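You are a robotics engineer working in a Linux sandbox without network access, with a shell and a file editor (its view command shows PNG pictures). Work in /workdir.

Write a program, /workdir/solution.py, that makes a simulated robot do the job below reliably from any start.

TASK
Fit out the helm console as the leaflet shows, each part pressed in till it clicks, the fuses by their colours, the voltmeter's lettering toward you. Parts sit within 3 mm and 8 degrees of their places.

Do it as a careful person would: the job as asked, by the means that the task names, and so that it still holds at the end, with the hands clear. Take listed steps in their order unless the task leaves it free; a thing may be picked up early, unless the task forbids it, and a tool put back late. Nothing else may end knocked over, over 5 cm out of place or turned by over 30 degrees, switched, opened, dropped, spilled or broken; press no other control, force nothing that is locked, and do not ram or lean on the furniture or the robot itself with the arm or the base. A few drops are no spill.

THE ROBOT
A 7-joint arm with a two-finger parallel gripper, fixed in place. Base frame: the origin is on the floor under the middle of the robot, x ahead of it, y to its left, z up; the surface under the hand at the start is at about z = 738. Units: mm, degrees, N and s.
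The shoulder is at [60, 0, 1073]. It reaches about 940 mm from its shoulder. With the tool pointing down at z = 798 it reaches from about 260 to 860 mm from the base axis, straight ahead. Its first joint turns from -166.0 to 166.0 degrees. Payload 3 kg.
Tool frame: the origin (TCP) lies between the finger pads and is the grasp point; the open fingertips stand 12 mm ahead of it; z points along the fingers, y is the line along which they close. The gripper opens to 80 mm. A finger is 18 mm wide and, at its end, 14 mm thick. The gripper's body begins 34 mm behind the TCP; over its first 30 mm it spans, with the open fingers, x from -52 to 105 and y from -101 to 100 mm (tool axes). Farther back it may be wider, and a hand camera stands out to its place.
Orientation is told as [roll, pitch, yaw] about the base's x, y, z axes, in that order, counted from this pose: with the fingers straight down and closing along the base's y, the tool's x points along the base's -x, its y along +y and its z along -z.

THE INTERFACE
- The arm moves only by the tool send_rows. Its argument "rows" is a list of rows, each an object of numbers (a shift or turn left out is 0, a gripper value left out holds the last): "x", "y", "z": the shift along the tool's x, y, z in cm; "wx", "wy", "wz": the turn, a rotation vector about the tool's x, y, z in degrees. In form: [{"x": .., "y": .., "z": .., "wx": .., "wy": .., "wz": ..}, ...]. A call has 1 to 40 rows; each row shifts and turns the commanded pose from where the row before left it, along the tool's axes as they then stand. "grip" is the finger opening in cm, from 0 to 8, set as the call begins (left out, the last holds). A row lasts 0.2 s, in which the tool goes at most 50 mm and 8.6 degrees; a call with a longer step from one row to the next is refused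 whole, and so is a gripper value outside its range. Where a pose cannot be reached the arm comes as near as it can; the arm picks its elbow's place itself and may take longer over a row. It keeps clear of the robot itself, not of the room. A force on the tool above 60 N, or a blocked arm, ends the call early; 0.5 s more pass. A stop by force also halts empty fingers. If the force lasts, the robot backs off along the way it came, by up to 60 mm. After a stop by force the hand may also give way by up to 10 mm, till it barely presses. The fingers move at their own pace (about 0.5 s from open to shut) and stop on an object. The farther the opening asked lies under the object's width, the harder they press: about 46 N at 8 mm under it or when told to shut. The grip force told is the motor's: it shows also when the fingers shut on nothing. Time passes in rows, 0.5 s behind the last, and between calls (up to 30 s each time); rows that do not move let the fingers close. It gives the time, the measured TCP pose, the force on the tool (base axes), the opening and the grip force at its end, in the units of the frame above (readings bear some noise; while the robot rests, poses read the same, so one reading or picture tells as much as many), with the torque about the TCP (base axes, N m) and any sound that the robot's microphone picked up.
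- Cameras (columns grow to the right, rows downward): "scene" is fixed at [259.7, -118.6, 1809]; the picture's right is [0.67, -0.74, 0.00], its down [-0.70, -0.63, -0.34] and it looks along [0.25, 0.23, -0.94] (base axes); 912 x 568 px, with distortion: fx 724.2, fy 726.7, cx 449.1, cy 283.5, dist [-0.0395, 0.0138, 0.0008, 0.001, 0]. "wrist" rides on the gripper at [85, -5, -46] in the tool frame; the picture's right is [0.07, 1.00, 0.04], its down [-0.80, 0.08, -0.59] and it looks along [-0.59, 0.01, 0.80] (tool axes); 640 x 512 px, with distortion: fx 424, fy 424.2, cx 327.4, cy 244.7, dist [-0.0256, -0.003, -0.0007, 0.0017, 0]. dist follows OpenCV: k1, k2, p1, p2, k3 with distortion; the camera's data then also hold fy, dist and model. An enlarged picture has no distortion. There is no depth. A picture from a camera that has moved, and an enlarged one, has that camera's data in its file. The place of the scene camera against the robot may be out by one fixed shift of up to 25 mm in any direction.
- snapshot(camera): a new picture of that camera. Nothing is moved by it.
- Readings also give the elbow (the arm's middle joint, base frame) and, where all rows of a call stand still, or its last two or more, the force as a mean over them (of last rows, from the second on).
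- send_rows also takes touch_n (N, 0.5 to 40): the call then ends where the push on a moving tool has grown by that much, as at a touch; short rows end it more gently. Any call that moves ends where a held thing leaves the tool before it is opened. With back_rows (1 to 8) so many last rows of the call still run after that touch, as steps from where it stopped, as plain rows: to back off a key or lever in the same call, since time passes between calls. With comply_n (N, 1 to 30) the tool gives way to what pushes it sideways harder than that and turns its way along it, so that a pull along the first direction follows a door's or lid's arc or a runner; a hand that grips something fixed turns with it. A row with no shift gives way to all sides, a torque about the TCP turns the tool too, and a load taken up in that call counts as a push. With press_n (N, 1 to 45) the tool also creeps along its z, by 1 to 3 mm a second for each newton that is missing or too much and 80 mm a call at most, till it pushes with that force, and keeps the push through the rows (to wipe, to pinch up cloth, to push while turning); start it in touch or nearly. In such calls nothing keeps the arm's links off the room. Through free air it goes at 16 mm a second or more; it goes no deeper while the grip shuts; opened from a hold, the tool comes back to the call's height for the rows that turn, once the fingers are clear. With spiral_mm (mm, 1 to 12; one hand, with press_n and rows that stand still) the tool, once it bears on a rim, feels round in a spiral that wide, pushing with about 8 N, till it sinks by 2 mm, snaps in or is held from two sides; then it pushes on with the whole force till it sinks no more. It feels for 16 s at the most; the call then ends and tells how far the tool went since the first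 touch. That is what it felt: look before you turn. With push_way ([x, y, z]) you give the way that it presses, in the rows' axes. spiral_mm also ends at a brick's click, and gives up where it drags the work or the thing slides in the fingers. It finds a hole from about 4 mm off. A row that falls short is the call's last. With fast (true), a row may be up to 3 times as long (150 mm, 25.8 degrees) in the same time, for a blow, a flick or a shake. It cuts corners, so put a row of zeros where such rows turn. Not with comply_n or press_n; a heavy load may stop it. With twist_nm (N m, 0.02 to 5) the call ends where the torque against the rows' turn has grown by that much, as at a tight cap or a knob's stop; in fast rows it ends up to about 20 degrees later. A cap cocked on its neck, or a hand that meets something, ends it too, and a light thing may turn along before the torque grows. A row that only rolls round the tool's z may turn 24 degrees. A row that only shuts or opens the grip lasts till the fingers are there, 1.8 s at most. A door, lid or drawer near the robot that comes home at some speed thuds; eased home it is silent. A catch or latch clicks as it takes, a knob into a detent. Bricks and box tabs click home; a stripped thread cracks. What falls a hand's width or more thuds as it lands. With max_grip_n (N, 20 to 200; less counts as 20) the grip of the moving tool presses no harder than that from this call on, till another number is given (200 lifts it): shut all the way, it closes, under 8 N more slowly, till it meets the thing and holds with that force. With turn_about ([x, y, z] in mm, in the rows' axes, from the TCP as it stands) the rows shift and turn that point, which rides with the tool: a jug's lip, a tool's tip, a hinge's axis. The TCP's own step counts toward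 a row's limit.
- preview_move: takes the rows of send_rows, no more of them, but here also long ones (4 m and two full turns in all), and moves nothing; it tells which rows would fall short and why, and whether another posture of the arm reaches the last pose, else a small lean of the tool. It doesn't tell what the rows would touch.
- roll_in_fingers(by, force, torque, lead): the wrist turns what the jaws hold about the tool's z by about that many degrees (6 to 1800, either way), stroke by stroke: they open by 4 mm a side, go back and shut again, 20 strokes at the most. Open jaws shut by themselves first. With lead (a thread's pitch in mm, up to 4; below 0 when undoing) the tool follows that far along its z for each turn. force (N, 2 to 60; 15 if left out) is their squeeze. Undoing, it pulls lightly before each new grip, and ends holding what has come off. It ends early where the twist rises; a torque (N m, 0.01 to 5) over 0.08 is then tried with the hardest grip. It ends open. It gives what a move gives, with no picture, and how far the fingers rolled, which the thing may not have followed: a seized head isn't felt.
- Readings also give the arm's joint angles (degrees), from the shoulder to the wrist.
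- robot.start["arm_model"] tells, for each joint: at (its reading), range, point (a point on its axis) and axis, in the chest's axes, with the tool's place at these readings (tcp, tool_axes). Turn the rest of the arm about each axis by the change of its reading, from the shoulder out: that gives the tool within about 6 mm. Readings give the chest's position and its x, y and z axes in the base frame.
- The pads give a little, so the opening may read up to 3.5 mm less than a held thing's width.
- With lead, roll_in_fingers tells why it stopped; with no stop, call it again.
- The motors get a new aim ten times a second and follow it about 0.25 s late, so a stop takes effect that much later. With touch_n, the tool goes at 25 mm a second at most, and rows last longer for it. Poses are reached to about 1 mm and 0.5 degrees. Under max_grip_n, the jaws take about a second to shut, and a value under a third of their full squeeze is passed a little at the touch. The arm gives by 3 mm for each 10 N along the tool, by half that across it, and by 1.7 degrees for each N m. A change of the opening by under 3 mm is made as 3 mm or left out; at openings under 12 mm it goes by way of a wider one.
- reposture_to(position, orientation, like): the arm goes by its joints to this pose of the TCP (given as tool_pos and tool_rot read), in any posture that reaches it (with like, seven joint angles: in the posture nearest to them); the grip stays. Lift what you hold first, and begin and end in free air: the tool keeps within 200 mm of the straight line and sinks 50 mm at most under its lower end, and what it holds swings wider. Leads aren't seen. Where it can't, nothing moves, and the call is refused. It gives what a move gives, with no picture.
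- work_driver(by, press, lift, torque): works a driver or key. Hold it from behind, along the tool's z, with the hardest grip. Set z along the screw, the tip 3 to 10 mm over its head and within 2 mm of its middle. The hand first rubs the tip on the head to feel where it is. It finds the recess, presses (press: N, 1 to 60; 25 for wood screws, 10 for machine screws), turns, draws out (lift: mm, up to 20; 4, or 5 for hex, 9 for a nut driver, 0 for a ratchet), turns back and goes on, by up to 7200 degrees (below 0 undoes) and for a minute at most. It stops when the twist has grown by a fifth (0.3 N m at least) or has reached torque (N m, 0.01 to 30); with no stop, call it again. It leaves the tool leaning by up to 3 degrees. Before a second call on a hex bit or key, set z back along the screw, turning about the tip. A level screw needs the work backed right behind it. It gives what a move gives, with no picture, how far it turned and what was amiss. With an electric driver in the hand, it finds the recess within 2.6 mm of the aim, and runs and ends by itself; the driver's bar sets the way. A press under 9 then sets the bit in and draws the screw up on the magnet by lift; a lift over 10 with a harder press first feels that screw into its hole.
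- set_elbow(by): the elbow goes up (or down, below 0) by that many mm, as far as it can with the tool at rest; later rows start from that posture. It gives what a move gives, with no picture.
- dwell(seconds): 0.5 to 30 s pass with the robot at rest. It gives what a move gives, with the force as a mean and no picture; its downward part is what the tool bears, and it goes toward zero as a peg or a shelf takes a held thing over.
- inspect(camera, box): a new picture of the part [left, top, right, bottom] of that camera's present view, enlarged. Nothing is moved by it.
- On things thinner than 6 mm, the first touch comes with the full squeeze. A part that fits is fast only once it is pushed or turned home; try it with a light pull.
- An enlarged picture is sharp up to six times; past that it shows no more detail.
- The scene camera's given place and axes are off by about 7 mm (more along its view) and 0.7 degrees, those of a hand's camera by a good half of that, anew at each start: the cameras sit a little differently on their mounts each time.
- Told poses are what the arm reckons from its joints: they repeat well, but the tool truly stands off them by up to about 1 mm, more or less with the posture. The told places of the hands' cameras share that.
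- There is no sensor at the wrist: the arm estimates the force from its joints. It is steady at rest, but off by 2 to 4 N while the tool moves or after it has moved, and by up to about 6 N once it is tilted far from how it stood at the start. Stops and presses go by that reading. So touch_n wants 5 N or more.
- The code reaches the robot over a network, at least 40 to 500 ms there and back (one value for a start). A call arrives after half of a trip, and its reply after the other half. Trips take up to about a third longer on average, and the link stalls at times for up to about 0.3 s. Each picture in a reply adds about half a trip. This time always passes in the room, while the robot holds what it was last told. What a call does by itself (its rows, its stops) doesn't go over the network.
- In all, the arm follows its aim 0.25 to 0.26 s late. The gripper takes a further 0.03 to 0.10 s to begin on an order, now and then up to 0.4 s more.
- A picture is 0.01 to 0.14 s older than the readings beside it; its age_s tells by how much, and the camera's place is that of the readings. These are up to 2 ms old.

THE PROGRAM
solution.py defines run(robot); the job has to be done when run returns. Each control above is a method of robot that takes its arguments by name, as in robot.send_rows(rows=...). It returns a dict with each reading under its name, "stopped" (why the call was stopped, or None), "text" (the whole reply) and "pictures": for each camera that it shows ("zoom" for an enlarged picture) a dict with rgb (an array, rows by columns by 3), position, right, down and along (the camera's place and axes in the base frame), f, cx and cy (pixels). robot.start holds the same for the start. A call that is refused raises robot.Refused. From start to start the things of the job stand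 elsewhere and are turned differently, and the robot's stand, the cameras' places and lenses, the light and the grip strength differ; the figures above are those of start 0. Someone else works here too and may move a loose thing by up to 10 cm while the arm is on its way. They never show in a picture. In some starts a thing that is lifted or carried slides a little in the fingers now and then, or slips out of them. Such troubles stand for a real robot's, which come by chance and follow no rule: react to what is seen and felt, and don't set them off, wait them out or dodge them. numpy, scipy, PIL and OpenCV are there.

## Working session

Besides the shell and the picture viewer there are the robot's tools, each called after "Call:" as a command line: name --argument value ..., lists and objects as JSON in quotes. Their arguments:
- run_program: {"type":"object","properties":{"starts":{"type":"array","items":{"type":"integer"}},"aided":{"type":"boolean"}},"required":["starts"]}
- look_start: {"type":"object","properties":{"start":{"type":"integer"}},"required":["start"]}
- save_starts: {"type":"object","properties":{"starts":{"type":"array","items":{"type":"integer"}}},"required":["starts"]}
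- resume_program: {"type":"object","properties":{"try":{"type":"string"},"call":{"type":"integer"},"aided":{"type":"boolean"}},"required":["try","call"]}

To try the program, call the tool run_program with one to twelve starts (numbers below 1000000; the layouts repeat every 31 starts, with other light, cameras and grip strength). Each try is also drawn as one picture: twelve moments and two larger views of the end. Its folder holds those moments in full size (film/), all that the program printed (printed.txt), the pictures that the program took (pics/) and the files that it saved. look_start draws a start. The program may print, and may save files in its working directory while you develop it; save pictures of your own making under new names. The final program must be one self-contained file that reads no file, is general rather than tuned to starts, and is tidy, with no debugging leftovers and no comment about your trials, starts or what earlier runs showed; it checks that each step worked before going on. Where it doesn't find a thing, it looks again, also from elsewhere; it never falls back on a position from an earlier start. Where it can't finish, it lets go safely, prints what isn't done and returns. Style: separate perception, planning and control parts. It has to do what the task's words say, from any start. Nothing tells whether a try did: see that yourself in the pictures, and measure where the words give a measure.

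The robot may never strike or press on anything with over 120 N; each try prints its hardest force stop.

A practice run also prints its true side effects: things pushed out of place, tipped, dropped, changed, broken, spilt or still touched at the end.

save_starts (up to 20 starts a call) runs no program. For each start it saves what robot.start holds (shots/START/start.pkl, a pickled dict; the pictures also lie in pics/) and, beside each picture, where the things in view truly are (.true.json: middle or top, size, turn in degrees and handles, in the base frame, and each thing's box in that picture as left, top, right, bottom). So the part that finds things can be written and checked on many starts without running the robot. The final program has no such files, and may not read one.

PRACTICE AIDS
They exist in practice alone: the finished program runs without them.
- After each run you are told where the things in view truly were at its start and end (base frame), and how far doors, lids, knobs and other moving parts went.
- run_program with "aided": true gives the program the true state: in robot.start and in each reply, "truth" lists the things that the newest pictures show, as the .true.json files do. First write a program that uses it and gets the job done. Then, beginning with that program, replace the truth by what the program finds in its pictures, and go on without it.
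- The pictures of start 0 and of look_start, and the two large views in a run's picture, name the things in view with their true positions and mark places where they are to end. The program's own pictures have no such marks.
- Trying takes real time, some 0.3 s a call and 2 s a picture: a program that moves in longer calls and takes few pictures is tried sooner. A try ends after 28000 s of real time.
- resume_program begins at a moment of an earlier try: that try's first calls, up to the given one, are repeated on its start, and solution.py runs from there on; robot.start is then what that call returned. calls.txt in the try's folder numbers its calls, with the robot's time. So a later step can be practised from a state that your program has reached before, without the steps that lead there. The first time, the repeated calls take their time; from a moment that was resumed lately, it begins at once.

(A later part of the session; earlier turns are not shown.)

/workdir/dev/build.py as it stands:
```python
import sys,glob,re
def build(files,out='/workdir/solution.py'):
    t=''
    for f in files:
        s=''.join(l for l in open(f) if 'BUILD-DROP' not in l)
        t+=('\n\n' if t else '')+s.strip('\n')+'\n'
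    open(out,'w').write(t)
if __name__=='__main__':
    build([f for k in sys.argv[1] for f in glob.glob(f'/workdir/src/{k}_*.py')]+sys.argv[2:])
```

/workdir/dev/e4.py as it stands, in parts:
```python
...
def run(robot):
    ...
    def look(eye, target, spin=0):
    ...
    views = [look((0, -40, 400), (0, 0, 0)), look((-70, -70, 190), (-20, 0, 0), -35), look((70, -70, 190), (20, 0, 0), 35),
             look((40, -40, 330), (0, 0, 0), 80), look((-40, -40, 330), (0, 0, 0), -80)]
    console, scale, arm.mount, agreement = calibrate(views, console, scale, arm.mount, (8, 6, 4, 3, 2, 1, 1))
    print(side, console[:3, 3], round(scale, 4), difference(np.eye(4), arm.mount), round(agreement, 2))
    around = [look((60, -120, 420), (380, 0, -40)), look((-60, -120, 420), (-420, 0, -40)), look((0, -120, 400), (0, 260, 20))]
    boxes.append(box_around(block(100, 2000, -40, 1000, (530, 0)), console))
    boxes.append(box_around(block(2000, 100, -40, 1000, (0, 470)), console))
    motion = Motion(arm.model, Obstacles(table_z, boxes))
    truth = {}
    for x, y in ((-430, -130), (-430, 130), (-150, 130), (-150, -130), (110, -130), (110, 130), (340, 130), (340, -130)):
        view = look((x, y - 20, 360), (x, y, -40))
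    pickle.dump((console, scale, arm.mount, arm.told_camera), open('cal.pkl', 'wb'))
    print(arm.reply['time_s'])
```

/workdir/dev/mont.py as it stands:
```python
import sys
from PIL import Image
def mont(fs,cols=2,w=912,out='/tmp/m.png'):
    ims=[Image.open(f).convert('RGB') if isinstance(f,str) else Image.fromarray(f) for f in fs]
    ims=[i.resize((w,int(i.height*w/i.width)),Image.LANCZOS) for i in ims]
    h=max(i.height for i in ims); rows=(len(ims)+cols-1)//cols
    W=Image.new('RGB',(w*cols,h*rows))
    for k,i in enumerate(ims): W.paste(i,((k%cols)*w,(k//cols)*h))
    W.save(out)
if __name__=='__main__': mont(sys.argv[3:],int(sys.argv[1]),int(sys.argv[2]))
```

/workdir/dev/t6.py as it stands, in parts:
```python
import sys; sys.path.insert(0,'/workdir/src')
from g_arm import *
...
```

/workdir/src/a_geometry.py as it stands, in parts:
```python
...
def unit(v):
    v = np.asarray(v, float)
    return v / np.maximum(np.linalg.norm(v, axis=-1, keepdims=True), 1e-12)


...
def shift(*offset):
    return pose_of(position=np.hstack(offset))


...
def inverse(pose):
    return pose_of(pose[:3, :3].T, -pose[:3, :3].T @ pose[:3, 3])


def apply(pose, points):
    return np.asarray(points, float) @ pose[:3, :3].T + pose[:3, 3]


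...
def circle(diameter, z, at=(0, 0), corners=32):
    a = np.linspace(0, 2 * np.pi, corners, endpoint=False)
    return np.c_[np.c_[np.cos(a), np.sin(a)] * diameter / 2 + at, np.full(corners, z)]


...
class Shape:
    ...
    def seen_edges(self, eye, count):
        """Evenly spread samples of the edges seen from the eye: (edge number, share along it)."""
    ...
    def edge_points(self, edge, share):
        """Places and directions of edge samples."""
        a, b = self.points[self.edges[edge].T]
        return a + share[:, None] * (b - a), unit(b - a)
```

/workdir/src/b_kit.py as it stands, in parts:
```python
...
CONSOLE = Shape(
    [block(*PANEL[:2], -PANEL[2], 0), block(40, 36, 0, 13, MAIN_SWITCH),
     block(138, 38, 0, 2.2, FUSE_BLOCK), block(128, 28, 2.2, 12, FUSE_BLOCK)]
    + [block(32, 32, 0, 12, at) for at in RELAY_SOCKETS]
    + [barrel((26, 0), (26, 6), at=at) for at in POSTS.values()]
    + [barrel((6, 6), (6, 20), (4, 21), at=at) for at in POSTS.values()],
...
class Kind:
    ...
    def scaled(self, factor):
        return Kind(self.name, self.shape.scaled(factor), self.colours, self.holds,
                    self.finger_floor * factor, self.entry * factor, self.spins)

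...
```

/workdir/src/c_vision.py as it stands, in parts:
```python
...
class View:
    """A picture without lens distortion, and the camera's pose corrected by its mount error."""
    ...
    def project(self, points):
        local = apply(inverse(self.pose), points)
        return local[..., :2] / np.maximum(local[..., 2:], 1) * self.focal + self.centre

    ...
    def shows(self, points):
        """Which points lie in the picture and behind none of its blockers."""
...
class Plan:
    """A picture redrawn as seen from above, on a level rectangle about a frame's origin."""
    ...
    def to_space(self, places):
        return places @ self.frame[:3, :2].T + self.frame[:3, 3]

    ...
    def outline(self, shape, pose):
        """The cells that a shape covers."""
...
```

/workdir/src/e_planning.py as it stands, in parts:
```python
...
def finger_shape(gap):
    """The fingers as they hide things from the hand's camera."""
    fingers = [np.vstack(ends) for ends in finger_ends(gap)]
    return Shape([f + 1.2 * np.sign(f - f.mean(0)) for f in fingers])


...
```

View /tmp/m.png

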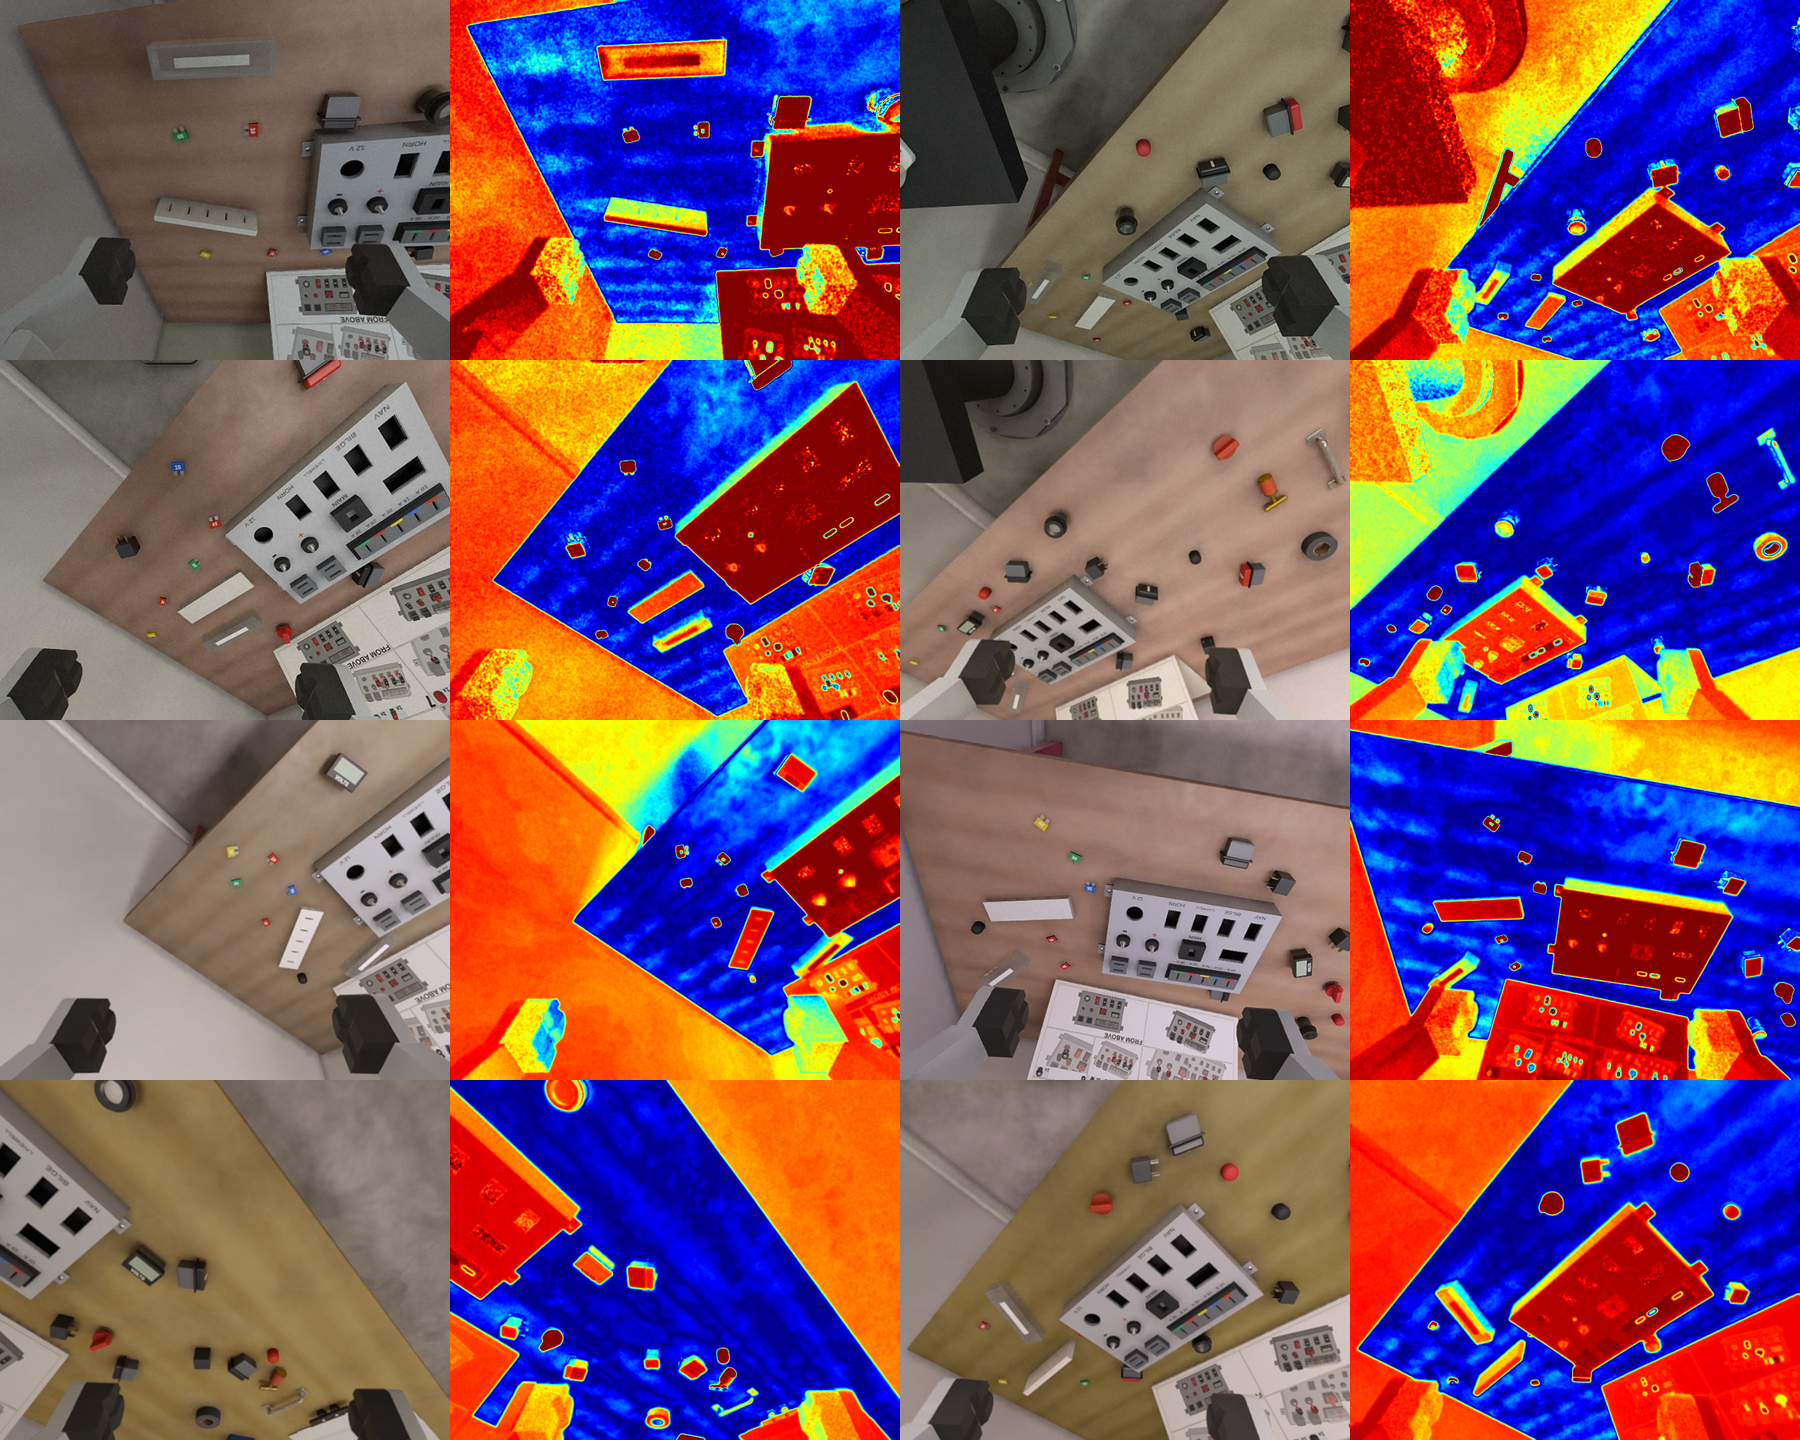

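```bash
cd /workdir; python3 - <<'E'
import json,glob
for i in list(range(33))+[62]:
    th={}
    for c in ('scene','wrist'):
        for t in json.load(open(f'shots/{i}/pics/000_{c}.true.json'))['things']: th[tuple(t['centre'])]=t
    odd=[(t['name'],t['tilt'],t['foot_top_z']) for t in th.values() if (t['name']=='blade fuse' and abs(t['tilt']-88)>6) or ('rocker' in t['name'] and abs(t['tilt']-84)>2) or ('relay' in t['name'] and t['tilt']!=90) or (t['name'] in ('voltmeter','terminal boot','power outlet barrel','main switch grip','fuse cover') and t['tilt']>1)]
    if odd: print(i,odd,min(t['foot_top_z'][0] for t in th.values() if 'rocker' not in t['name']))
E
cat > src/d_things.py <<'E'
from c_vision import *  # BUILD-DROP


# ======================================================================================
# Perception: the table and what lies on it
# ======================================================================================

def tint_and_light(rgb):
    logs = np.log(rgb + 8.0)
    return logs - logs.mean(-1, keepdims=True), logs.mean(-1)


def grown(mask, cells):
    size = 2 * int(round(abs(cells))) + 1
    kernel = cv2.getStructuringElement(cv2.MORPH_ELLIPSE, (size, size))
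    return (cv2.dilate if cells > 0 else cv2.erode)(mask.astype(np.uint8), kernel) > 0


class Palette:
    """Tells colours apart, given how the grey panel and the table look in this light."""

    HUES = {'red': (2, -1, -1), 'yellow': (1.2, 0.8, -2), 'green': (-1.4, 1.9, -0.5),
            'blue': (-1, 0, 1)}

    def __init__(self, view, console, shape):
        plan = Plan(view, console, (-230, -170), (230, 170), 2)
        tint, light = tint_and_light(plan.rgb)
        covered = plan.outline(shape, console)
        panel = plan.seen & covered & (light > np.median(light[plan.seen & covered]))
        self.grey = np.median(tint[panel], axis=0)
        self.table = np.median(tint[plan.seen & ~covered], axis=0)
        self.contrast = np.linalg.norm(self.table - self.grey)

    def bare(self, plan):
        """The cells of a plan that show the table, in light or in shade."""
        tint, light = tint_and_light(cv2.GaussianBlur(plan.rgb, (0, 0), 0.5 / plan.step))
        alike = plan.seen & (np.linalg.norm(tint - self.table, axis=2) < 0.38 * self.contrast)
        if not alike.any():
            return alike
        lit = alike & (np.abs(light - np.median(light[alike])) < 0.7)
        window = (int(60 / plan.step),) * 2
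        around = ((cv2.blur(light * lit, window) + 0.01 * np.median(light[alike]))
                  / (cv2.blur(1.0 * lit, window) + 0.01))
        return alike & (light > around - 0.7) & (light < around + 0.45)

    def vivid(self, rgb):
        """For each strong colour, where it is."""
        tint, _ = tint_and_light(rgb)
        strong = (np.linalg.norm(tint - self.grey, axis=-1) > 0.25) & (rgb.max(-1) > 40) & (
            np.linalg.norm(tint - self.table, axis=-1) > 0.2)
        return {name: strong & (unit(tint - self.grey) @ unit(hue) > 0.93)
                for name, hue in self.HUES.items()}
E
cat > /tmp/p.py <<'E'
s=open('/workdir/dev/e4.py').read()
s=s.replace("""    truth = {}
""","""    shape = CONSOLE.scaled(scale)
    palette = Palette(views[0], console, shape)
    table = console @ shift(0, 0, -40 * scale)
    done = []
""").replace("""        view = look((x, y - 20, 360), (x, y, -40))
""","""        view = look((x, y - 20, 360), (x, y, -40))
        view.blockers.append((shape, console))
        plan = Plan(view, table, (x - 220, y - 220), (x + 220, y + 220), 1)
        mask = grown(grown(grown(grown(plan.seen & ~palette.bare(plan), 1), -1), -2), 2)
        labels, n = ndimage.label(mask)
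        for k in range(1, n + 1):
            pts = plan.places[labels == k]
            mid, rad = cv2.minEnclosingCircle(pts.astype(np.float32))
            if len(pts) < 60 or rad > 110 or np.abs(np.array(mid) - (x, y)).max() > 190 or abs(mid[1]) > 270:
                continue
            if abs(abs(mid[0]) / scale - 147) < 10 and abs(mid[1]) < 100:
                continue
            if sum(np.hypot(*(np.array(mid) - d)) < 22 for d in done) >= 1:
                continue
            done.append(np.array(mid))
            arm.look(plan.to_space(np.array(mid)), rad + 14)
""")
open('/workdir/dev/e4.py','w').write(s)
E
python3 /tmp/p.py; python3 dev/build.py abcdeg dev/e4.py
```

```text
3 [('blade fuse', 0, [737.0, 755.0])] 731.0
5 [('blade fuse', 0, [754.0, 772.0])] 749.0
13 [('blade fuse', 0, [745.0, 764.0]), ('blade fuse', 0, [745.0, 764.0])] 739.0
14 [('blade fuse', 0, [740.0, 760.0])] 733.0
21 [('blade fuse', 0, [739.0, 758.0])] 733.0
29 [('blade fuse', 0, [744.0, 764.0])] 738.0
30 [('blade fuse', 0, [746.0, 764.0])] 740.0
```

Call:
run_program --starts '[3,13,26,18,11,16,23,21]'

```text
start 3: the program ran to its end; ended at 46 s after 57 calls; force stops 0; side effects: none; picture: runs/010_start3/film.png
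truly, at the start (base frame, mm): lamp rocker middle [689.0, 454.0, 743.0], turned -47.0 degrees; lamp rocker middle [381.0, 273.0, 743.0], turned -98.0 degrees; lamp rocker middle [639.0, 329.0, 743.0], turned -122.0 degrees; horn rocker middle [333.0, 455.0, 743.0], turned -176.0 degrees; voltmeter middle [416.0, -222.0, 746.0], turned 132.0 degrees; power outlet barrel middle [627.0, 191.0, 751.0], turned -150.0 degrees; main switch grip middle [589.0, 489.0, 747.0], turned 82.0 degrees; cube relay middle [479.0, 365.0, 745.0], turned 90.0 degrees; cube relay middle [396.0, 356.0, 745.0], turned 13.0 degrees; terminal boot middle [534.0, 391.0, 741.0], turned 104.0 degrees; terminal boot middle [446.0, -115.0, 741.0], turned 78.0 degrees; blade fuse middle [317.0, -218.0, 734.0], turned -78.0 degrees; blade fuse middle [489.0, -103.0, 734.0], turned -146.0 degrees; blade fuse middle [569.0, -280.0, 734.0], turned 77.0 degrees; blade fuse middle [496.0, -201.0, 746.0], turned 88.0 degrees; blade fuse middle [361.0, -234.0, 734.0], turned 118.0 degrees
truly, at the end (base frame, mm): lamp rocker middle [689.0, 454.0, 743.0], turned -47.0 degrees; lamp rocker middle [381.0, 273.0, 743.0], turned -98.0 degrees; lamp rocker middle [639.0, 329.0, 743.0], turned -122.0 degrees; horn rocker middle [333.0, 455.0, 743.0], turned -176.0 degrees; voltmeter middle [416.0, -222.0, 746.0], turned 132.0 degrees; power outlet barrel middle [627.0, 191.0, 751.0], turned -150.0 degrees; main switch grip middle [589.0, 489.0, 747.0], turned 82.0 degrees; cube relay middle [479.0, 365.0, 745.0], turned 90.0 degrees; cube relay middle [396.0, 356.0, 745.0], turned 13.0 degrees; terminal boot middle [534.0, 391.0, 741.0], turned 104.0 degrees; terminal boot middle [446.0, -115.0, 741.0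], turned 78.0 degrees; blade fuse middle [317.0, -218.0, 734.0], turned -78.0 degrees; blade fuse middle [489.0, -103.0, 734.0], turned -146.0 degrees; blade fuse middle [569.0, -280.0, 734.0], turned 77.0 degrees; blade fuse middle [496.0, -201.0, 746.0], turned 88.0 degrees; blade fuse middle [361.0, -234.0, 734.0], turned 118.0 degrees
0 [502.36  71.44 770.76] 0.9717 [ 1.82 -0.59  4.77 -0.17  0.   -0.27] 0.81
45.6

start 13: the program ran to its end; ended at 44 s after 58 calls; force stops 0; side effects: none; picture: runs/010_start13/film.png
truly, at the start (base frame, mm): lamp rocker middle [377.0, 510.0, 752.0], turned -13.0 degrees; lamp rocker middle [329.0, 269.0, 752.0], turned 180.0 degrees; lamp rocker middle [592.0, 466.0, 752.0], turned 83.0 degrees; horn rocker middle [319.0, 698.0, 752.0], turned 95.0 degrees; voltmeter middle [470.0, 138.0, 754.0], turned 133.0 degrees; power outlet barrel middle [221.0, 360.0, 759.0], turned 174.0 degrees; main switch grip middle [100.0, 605.0, 756.0], turned 44.0 degrees; cube relay middle [311.0, 419.0, 754.0], turned 122.0 degrees; cube relay middle [515.0, 652.0, 754.0], turned -156.0 degrees; terminal boot middle [388.0, 188.0, 750.0], turned 79.0 degrees; terminal boot middle [287.0, 592.0, 750.0], turned 92.0 degrees; blade fuse middle [658.0, 158.0, 755.0], turned 131.0 degrees; blade fuse middle [714.0, 91.0, 755.0], turned 131.0 degrees; blade fuse middle [646.0, -74.0, 742.0], turned -28.0 degrees; blade fuse middle [438.0, 192.0, 742.0], turned -131.0 degrees; blade fuse middle [508.0, 53.0, 742.0], turned 90.0 degrees
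truly, at the end (base frame, mm): lamp rocker middle [377.0, 510.0, 752.0], turned -13.0 degrees; lamp rocker middle [329.0, 269.0, 752.0], turned 180.0 degrees; lamp rocker middle [592.0, 466.0, 752.0], turned 83.0 degrees; horn rocker middle [319.0, 698.0, 752.0], turned 95.0 degrees; voltmeter middle [470.0, 138.0, 754.0], turned 133.0 degrees; power outlet barrel middle [221.0, 360.0, 759.0], turned 174.0 degrees; main switch grip middle [100.0, 605.0, 756.0], turned 44.0 degrees; cube relay middle [311.0, 419.0, 754.0], turned 122.0 degrees; cube relay middle [515.0, 652.0, 754.0], turned -156.0 degrees; terminal boot middle [388.0, 188.0, 750.0], turned 79.0 degrees; terminal boot middle [287.0, 592.0, 750.0], turned 92.0 degrees; blade fuse middle [658.0, 158.0, 755.0], turned 131.0 degrees; blade fuse middle [714.0, 91.0, 755.0], turned 131.0 degrees; blade fuse middle [646.0, -74.0, 742.0], turned -28.0 degrees; blade fuse middle [438.0, 192.0, 742.0], turned -131.0 degrees; blade fuse middle [508.0, 53.0, 742.0], turned 90.0 degrees
0 [497.58 329.69 777.83] 0.9669 [ 3.71 -2.02 -6.83 -0.17  0.5   0.42] 0.74
42.3

start 26: the program ran to its end; ended at 59 s after 66 calls; force stops 0; side effects: none; picture: runs/010_start26/film.png
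truly, at the start (base frame, mm): lamp rocker middle [452.0, 525.0, 755.0], turned -148.0 degrees; lamp rocker middle [491.0, 17.0, 755.0], turned 180.0 degrees; lamp rocker middle [711.0, 584.0, 755.0], turned -109.0 degrees; horn rocker middle [536.0, 327.0, 755.0], turned -39.0 degrees; voltmeter middle [378.0, 464.0, 757.0], turned -167.0 degrees; power outlet barrel middle [481.0, 125.0, 763.0], turned 117.0 degrees; main switch grip middle [477.0, 404.0, 759.0], turned 135.0 degrees; cube relay middle [741.0, 205.0, 757.0], turned -75.0 degrees; cube relay middle [602.0, 338.0, 757.0], turned -148.0 degrees; terminal boot middle [437.0, 313.0, 753.0], turned 74.0 degrees; terminal boot middle [610.0, 548.0, 753.0], turned 46.0 degrees; blade fuse middle [778.0, -38.0, 745.0], turned 76.0 degrees; blade fuse middle [765.0, 56.0, 745.0], turned -146.0 degrees; blade fuse middle [784.0, -168.0, 745.0], turned 150.0 degrees; blade fuse middle [520.0, -89.0, 745.0], turned -86.0 degrees; blade fuse middle [525.0, -186.0, 745.0], turned -166.0 degrees
truly, at the end (base frame, mm): lamp rocker middle [452.0, 525.0, 755.0], turned -148.0 degrees; lamp rocker middle [491.0, 17.0, 755.0], turned 180.0 degrees; lamp rocker middle [711.0, 584.0, 755.0], turned -109.0 degrees; horn rocker middle [536.0, 327.0, 755.0], turned -39.0 degrees; voltmeter middle [378.0, 464.0, 757.0], turned -167.0 degrees; power outlet barrel middle [481.0, 125.0, 763.0], turned 117.0 degrees; main switch grip middle [477.0, 404.0, 759.0], turned 135.0 degrees; cube relay middle [741.0, 205.0, 757.0], turned -75.0 degrees; cube relay middle [602.0, 338.0, 757.0], turned -148.0 degrees; terminal boot middle [437.0, 313.0, 753.0], turned 74.0 degrees; terminal boot middle [610.0, 548.0, 753.0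], turned 46.0 degrees; blade fuse middle [778.0, -38.0, 745.0], turned 76.0 degrees; blade fuse middle [765.0, 56.0, 745.0], turned -146.0 degrees; blade fuse middle [784.0, -168.0, 745.0], turned 150.0 degrees; blade fuse middle [520.0, -89.0, 745.0], turned -86.0 degrees; blade fuse middle [525.0, -186.0, 745.0], turned -166.0 degrees
0 [606.76 141.42 783.33] 1.0099 [ 2.23  4.44  3.05 -0.21 -0.28  0.15] 0.81
57.0

start 18: the program ran to its end; ended at 46 s after 68 calls; force stops 0; side effects: none; picture: runs/010_start18/film.png
truly, at the start (base frame, mm): lamp rocker middle [231.0, 441.0, 760.0], turned -128.0 degrees; lamp rocker middle [346.0, 386.0, 760.0], turned 113.0 degrees; lamp rocker middle [509.0, 735.0, 760.0], turned 37.0 degrees; horn rocker middle [226.0, 564.0, 760.0], turned -11.0 degrees; voltmeter middle [443.0, 252.0, 763.0], turned 57.0 degrees; power outlet barrel middle [319.0, 776.0, 768.0], turned -120.0 degrees; main switch grip middle [575.0, 574.0, 764.0], turned 82.0 degrees; cube relay middle [323.0, 610.0, 762.0], turned 103.0 degrees; cube relay middle [462.0, 524.0, 762.0], turned -125.0 degrees; terminal boot middle [434.0, 552.0, 759.0], turned -15.0 degrees; terminal boot middle [867.0, 245.0, 759.0], turned -140.0 degrees; blade fuse middle [711.0, 155.0, 751.0], turned -67.0 degrees; blade fuse middle [639.0, 200.0, 751.0], turned -66.0 degrees; blade fuse middle [557.0, 96.0, 751.0], turned 97.0 degrees; blade fuse middle [576.0, 163.0, 751.0], turned -46.0 degrees; blade fuse middle [620.0, 101.0, 751.0], turned 9.0 degrees
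truly, at the end (base frame, mm): lamp rocker middle [231.0, 441.0, 760.0], turned -128.0 degrees; lamp rocker middle [346.0, 386.0, 760.0], turned 113.0 degrees; lamp rocker middle [509.0, 735.0, 760.0], turned 37.0 degrees; horn rocker middle [226.0, 564.0, 760.0], turned -11.0 degrees; voltmeter middle [443.0, 252.0, 763.0], turned 57.0 degrees; power outlet barrel middle [319.0, 776.0, 768.0], turned -120.0 degrees; main switch grip middle [575.0, 574.0, 764.0], turned 82.0 degrees; cube relay middle [323.0, 610.0, 762.0], turned 103.0 degrees; cube relay middle [462.0, 524.0, 762.0], turned -125.0 degrees; terminal boot middle [434.0, 552.0, 759.0], turned -15.0 degrees; terminal boot middle [867.0, 245.0, 759.0], turned -140.0 degrees; blade fuse middle [711.0, 155.0, 751.0], turned -67.0 degrees; blade fuse middle [639.0, 200.0, 751.0], turned -66.0 degrees; blade fuse middle [557.0, 96.0, 751.0], turned 97.0 degrees; blade fuse middle [576.0, 163.0, 751.0], turned -46.0 degrees; blade fuse middle [620.0, 101.0, 751.0], turned 9.0 degrees
0 [565.12 395.89 788.85] 0.9715 [ 0.77  2.58  2.85  0.32 -0.19  0.13] 0.78
45.5

start 11: the program ran to its end; ended at 55 s after 61 calls; force stops 0; side effects: none; picture: runs/010_start11/film.png
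truly, at the start (base frame, mm): lamp rocker middle [600.0, 493.0, 760.0], turned 89.0 degrees; lamp rocker middle [208.0, 576.0, 760.0], turned -31.0 degrees; lamp rocker middle [172.0, 519.0, 760.0], turned 157.0 degrees; horn rocker middle [304.0, 322.0, 760.0], turned -143.0 degrees; voltmeter middle [279.0, 618.0, 763.0], turned -54.0 degrees; power outlet barrel middle [393.0, 721.0, 768.0], turned 170.0 degrees; main switch grip middle [760.0, 374.0, 764.0], turned -65.0 degrees; cube relay middle [196.0, 438.0, 762.0], turned -15.0 degrees; cube relay middle [566.0, 66.0, 762.0], turned -163.0 degrees; terminal boot middle [380.0, 586.0, 758.0], turned 152.0 degrees; terminal boot middle [518.0, 518.0, 758.0], turned -30.0 degrees; blade fuse middle [704.0, 120.0, 751.0], turned 78.0 degrees; blade fuse middle [437.0, 155.0, 751.0], turned 6.0 degrees; blade fuse middle [808.0, 88.0, 751.0], turned 13.0 degrees; blade fuse middle [520.0, 213.0, 751.0], turned -161.0 degrees; blade fuse middle [606.0, 183.0, 751.0], turned 138.0 degrees
truly, at the end (base frame, mm): lamp rocker middle [600.0, 493.0, 760.0], turned 89.0 degrees; lamp rocker middle [208.0, 576.0, 760.0], turned -31.0 degrees; lamp rocker middle [172.0, 519.0, 760.0], turned 157.0 degrees; horn rocker middle [304.0, 322.0, 760.0], turned -143.0 degrees; voltmeter middle [279.0, 618.0, 763.0], turned -54.0 degrees; power outlet barrel middle [393.0, 721.0, 768.0], turned 170.0 degrees; main switch grip middle [760.0, 374.0, 764.0], turned -65.0 degrees; cube relay middle [196.0, 438.0, 762.0], turned -15.0 degrees; cube relay middle [566.0, 66.0, 762.0], turned -163.0 degrees; terminal boot middle [380.0, 586.0, 758.0], turned 152.0 degrees; terminal boot middle [518.0, 518.0, 758.0], turned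 -30.0 degrees; blade fuse middle [704.0, 120.0, 751.0], turned 78.0 degrees; blade fuse middle [437.0, 155.0, 751.0], turned 6.0 degrees; blade fuse middle [808.0, 88.0, 751.0], turned 13.0 degrees; blade fuse middle [520.0, 213.0, 751.0], turned -161.0 degrees; blade fuse middle [606.0, 183.0, 751.0], turned 138.0 degrees
0 [487.4  395.73 788.89] 1.0014 [ 2.74  1.6   6.32 -0.13  0.08  0.11] 0.79
53.7

start 16: the program ran to its end; ended at 53 s after 71 calls; force stops 0; side effects: none; picture: runs/010_start16/film.png
truly, at the start (base frame, mm): lamp rocker middle [120.0, 523.0, 747.0], turned 12.0 degrees; lamp rocker middle [644.0, 556.0, 747.0], turned 55.0 degrees; lamp rocker middle [-61.0, 665.0, 747.0], turned 11.0 degrees; horn rocker middle [37.0, 601.0, 747.0], turned -67.0 degrees; voltmeter middle [134.0, 727.0, 750.0], turned -96.0 degrees; power outlet barrel middle [203.0, 391.0, 755.0], turned -65.0 degrees; main switch grip middle [158.0, 833.0, 751.0], turned -68.0 degrees; cube relay middle [528.0, 501.0, 749.0], turned 14.0 degrees; cube relay middle [44.0, 694.0, 749.0], turned 17.0 degrees; terminal boot middle [71.0, 422.0, 745.0], turned 34.0 degrees; terminal boot middle [126.0, 611.0, 745.0], turned -46.0 degrees; blade fuse middle [681.0, 283.0, 738.0], turned 12.0 degrees; blade fuse middle [482.0, 436.0, 738.0], turned -143.0 degrees; blade fuse middle [547.0, 189.0, 738.0], turned -9.0 degrees; blade fuse middle [490.0, 374.0, 738.0], turned -158.0 degrees; blade fuse middle [381.0, 296.0, 738.0], turned 165.0 degrees
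truly, at the end (base frame, mm): lamp rocker middle [120.0, 523.0, 747.0], turned 12.0 degrees; lamp rocker middle [644.0, 556.0, 747.0], turned 55.0 degrees; lamp rocker middle [-61.0, 665.0, 747.0], turned 11.0 degrees; horn rocker middle [37.0, 601.0, 747.0], turned -67.0 degrees; voltmeter middle [134.0, 727.0, 750.0], turned -96.0 degrees; power outlet barrel middle [203.0, 391.0, 755.0], turned -65.0 degrees; main switch grip middle [158.0, 833.0, 751.0], turned -68.0 degrees; cube relay middle [528.0, 501.0, 749.0], turned 14.0 degrees; cube relay middle [44.0, 694.0, 749.0], turned 17.0 degrees; terminal boot middle [71.0, 422.0, 745.0], turned 34.0 degrees; terminal boot middle [126.0, 611.0, 745.0], turned -46.0 degrees; blade fuse middle [681.0, 283.0, 738.0], turned 12.0 degrees; blade fuse middle [482.0, 436.0, 738.0], turned -143.0 degrees; blade fuse middle [547.0, 189.0, 738.0], turned -9.0 degrees; blade fuse middle [490.0, 374.0, 738.0], turned -158.0 degrees; blade fuse middle [381.0, 296.0, 738.0], turned 165.0 degrees
0 [317.67 492.96 775.04] 0.9693 [-1.48  1.96  5.34  0.23 -0.12 -0.27] 0.79
51.5

start 23: the program ran to its end; ended at 51 s after 66 calls; force stops 0; side effects: none; picture: runs/010_start23/film.png
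truly, at the start (base frame, mm): lamp rocker middle [330.0, 584.0, 757.0], turned 32.0 degrees; lamp rocker middle [306.0, 335.0, 757.0], turned -156.0 degrees; horn rocker middle [769.0, 297.0, 757.0], turned -179.0 degrees; voltmeter middle [390.0, 614.0, 760.0], turned -43.0 degrees; power outlet barrel middle [654.0, 419.0, 765.0], turned 162.0 degrees; main switch grip middle [401.0, 233.0, 761.0], turned 8.0 degrees; cube relay middle [539.0, 536.0, 759.0], turned -90.0 degrees; cube relay middle [349.0, 290.0, 759.0], turned 101.0 degrees; terminal boot middle [350.0, 403.0, 755.0], turned -93.0 degrees; terminal boot middle [401.0, 489.0, 755.0], turned -119.0 degrees; blade fuse middle [668.0, 2.0, 748.0], turned 55.0 degrees; blade fuse middle [695.0, 230.0, 748.0], turned -130.0 degrees; blade fuse middle [841.0, 6.0, 748.0], turned -6.0 degrees; blade fuse middle [672.0, 197.0, 748.0], turned 70.0 degrees; blade fuse middle [830.0, 195.0, 748.0], turned 15.0 degrees; fuse cover middle [618.0, 78.0, 759.0], turned -155.0 degrees
truly, at the end (base frame, mm): lamp rocker middle [330.0, 584.0, 757.0], turned 32.0 degrees; lamp rocker middle [306.0, 335.0, 757.0], turned -156.0 degrees; lamp rocker middle [131.0, 562.0, 757.0], turned -42.0 degrees; horn rocker middle [769.0, 297.0, 757.0], turned -179.0 degrees; voltmeter middle [390.0, 614.0, 760.0], turned -43.0 degrees; power outlet barrel middle [654.0, 419.0, 765.0], turned 162.0 degrees; main switch grip middle [401.0, 233.0, 761.0], turned 8.0 degrees; cube relay middle [539.0, 536.0, 759.0], turned -90.0 degrees; cube relay middle [349.0, 290.0, 759.0], turned 101.0 degrees; terminal boot middle [350.0, 403.0, 755.0], turned -93.0 degrees; terminal boot middle [401.0, 489.0, 755.0], turned -119.0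 degrees; blade fuse middle [668.0, 2.0, 748.0], turned 55.0 degrees; blade fuse middle [695.0, 230.0, 748.0], turned -130.0 degrees; blade fuse middle [841.0, 6.0, 748.0], turned -6.0 degrees; blade fuse middle [672.0, 197.0, 748.0], turned 70.0 degrees; blade fuse middle [830.0, 195.0, 748.0], turned 15.0 degrees
0 [565.65 325.36 787.11] 0.9994 [ 1.17 -1.49  0.76  0.18 -0.19  0.02] 0.76
50.0

start 21: the program ran to its end; ended at 70 s after 63 calls; force stops 0; side effects: none; picture: runs/010_start21/film.png
truly, at the start (base frame, mm): lamp rocker middle [112.0, 630.0, 745.0], turned 58.0 degrees; lamp rocker middle [170.0, 710.0, 745.0], turned 41.0 degrees; lamp rocker middle [482.0, 626.0, 745.0], turned -21.0 degrees; horn rocker middle [431.0, 734.0, 745.0], turned -42.0 degrees; voltmeter middle [210.0, 636.0, 748.0], turned 15.0 degrees; power outlet barrel middle [247.0, 491.0, 753.0], turned 73.0 degrees; main switch grip middle [530.0, 177.0, 749.0], turned -93.0 degrees; cube relay middle [207.0, 557.0, 747.0], turned -46.0 degrees; cube relay middle [314.0, 612.0, 747.0], turned 126.0 degrees; terminal boot middle [498.0, 61.0, 743.0], turned -157.0 degrees; terminal boot middle [217.0, 780.0, 743.0], turned -160.0 degrees; blade fuse middle [646.0, 55.0, 736.0], turned 83.0 degrees; blade fuse middle [711.0, 345.0, 736.0], turned -44.0 degrees; blade fuse middle [765.0, 281.0, 736.0], turned -151.0 degrees; blade fuse middle [666.0, 280.0, 748.0], turned 131.0 degrees; blade fuse middle [476.0, 144.0, 736.0], turned 64.0 degrees
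truly, at the end (base frame, mm): lamp rocker middle [112.0, 630.0, 745.0], turned 58.0 degrees; lamp rocker middle [170.0, 710.0, 745.0], turned 41.0 degrees; lamp rocker middle [482.0, 626.0, 745.0], turned -21.0 degrees; horn rocker middle [431.0, 734.0, 745.0], turned -42.0 degrees; voltmeter middle [210.0, 636.0, 748.0], turned 15.0 degrees; power outlet barrel middle [247.0, 491.0, 753.0], turned 73.0 degrees; main switch grip middle [530.0, 177.0, 749.0], turned -93.0 degrees; cube relay middle [207.0, 557.0, 747.0], turned -46.0 degrees; cube relay middle [314.0, 612.0, 747.0], turned 126.0 degrees; terminal boot middle [498.0, 61.0, 743.0], turned -157.0 degrees; terminal boot middle [217.0, 780.0, 743.0], turned -160.0 degrees; blade fuse middle [646.0, 55.0, 736.0], turned 83.0 degrees; blade fuse middle [711.0, 345.0, 736.0], turned -44.0 degrees; blade fuse middle [765.0, 281.0, 736.0], turned -151.0 degrees; blade fuse middle [666.0, 280.0, 748.0], turned 131.0 degrees; blade fuse middle [476.0, 144.0, 736.0], turned 64.0 degrees
0 [460.07 406.35 774.26] 0.9927 [-4.06 -3.98 -3.05 -0.28  0.12  0.29] 0.79
68.4
```

```bash
cd /workdir; python3 dev/mont.py 10 190 $(ls runs/010_start13/pics/*zoom.png runs/010_start18/pics/*zoom.png runs/010_start21/pics/*zoom.png)
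```

```text
(no output)
```

View /tmp/m.png

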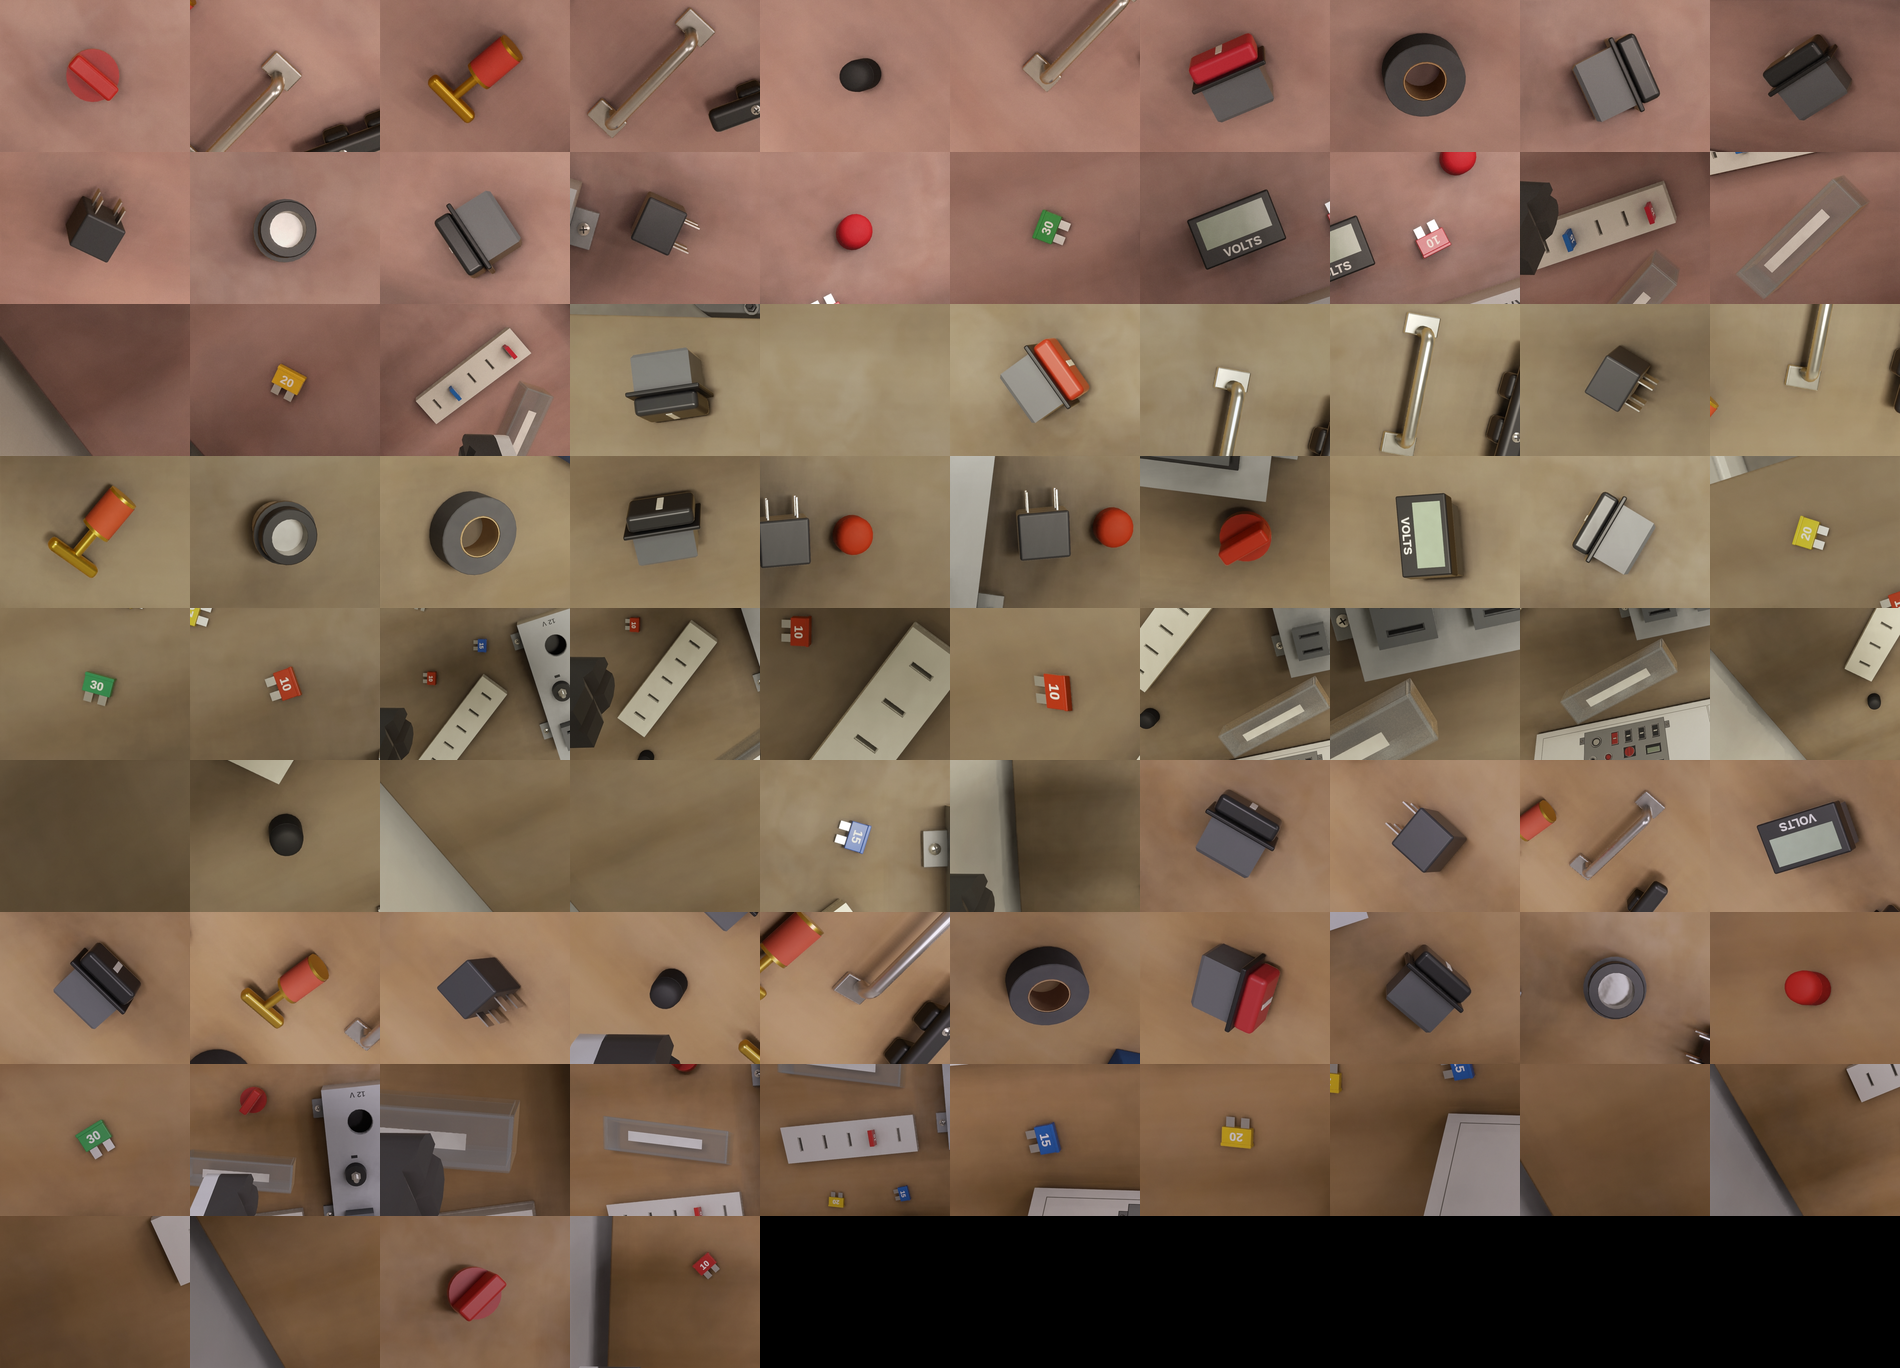

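```bash
cd /workdir/dev; cat > load.py <<'E'
import sys; sys.path.insert(0,'/workdir/src')
import glob,json,pickle,time,re
from g_arm import *
from d_things import *
from PIL import Image
from mont import mont
np.set_printoptions(suppress=True,precision=2,linewidth=170)
def load_pic(f):
    d=json.load(open(f[:-4]+'.json')); d['rgb']=np.array(Image.open(f).convert('RGB')); return d
def load_run(r):
    console,scale,mount,cam=pickle.load(open(r+'/cal.pkl','rb'))
    out=[]
    for f in sorted(glob.glob(r+'/pics/*.png')):
        if 'scene' in f: continue
        v=View(load_pic(f),mount); v.blockers=[(finger_shape(80),v.told@inverse(cam))]; v.name=f.split('/')[-1][:-4]; out.append(v)
    return console,scale,[v for v in out if 'wrist' in v.name],[v for v in out if 'zoom' in v.name]
RUNS=sorted(glob.glob('/workdir/runs/009_*')+glob.glob('/workdir/runs/010_*'))
def draw(im,view,shape,pose,col=(0,255,0),n=500):
    p,_=shape.edge_points(*shape.seen_edges(apply(inverse(pose),view.eye),n)); p=apply(pose,p)
    for u in view.project(p[view.shows(p)]): cv2.circle(im,(u*8).round().astype(int),6,col,-1,cv2.LINE_AA,3)
    return im
E
cat > t7.py <<'E'
from load import *
ims=[]
for r in RUNS:
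    c,s,W,Zs=load_run(r); sh=CONSOLE.scaled(s); pal=Palette(W[2],c,sh)
    e1=unit(pal.table-pal.grey); e2=np.cross(unit([1,1,1]),e1)
    H=np.zeros((400,400))
    for v in W[-8:]+Zs:
        t,l=tint_and_light(v.smooth[::2,::2]); t=(t-pal.grey).reshape(-1,3)
        H+=np.histogram2d(t@e2,t@e1,400,[[-1.2,1.2],[-1.0,1.4]])[0]
    im=cv2.applyColorMap(np.clip(np.log1p(H)*28,0,255).astype(np.uint8),cv2.COLORMAP_INFERNO)[...,::-1].copy()
    P=lambda t:(int((t@e1+1)/2.4*400),int((t@e2+1.2)/2.4*400))
    cv2.circle(im,P(pal.table-pal.grey),int(.38*pal.contrast/2.4*400),(0,255,0),1)
    for n,h in pal.HUES.items(): cv2.line(im,P(np.zeros(3)),P(unit(h)),(255,255,255),1)
    cv2.putText(im,r[-7:]+' %.2f'%pal.contrast,(5,20),0,.6,(255,255,255))
    ims.append(im)
mont(ims,5,380)
E
python3 t7.py
```

```text
(no output)
```

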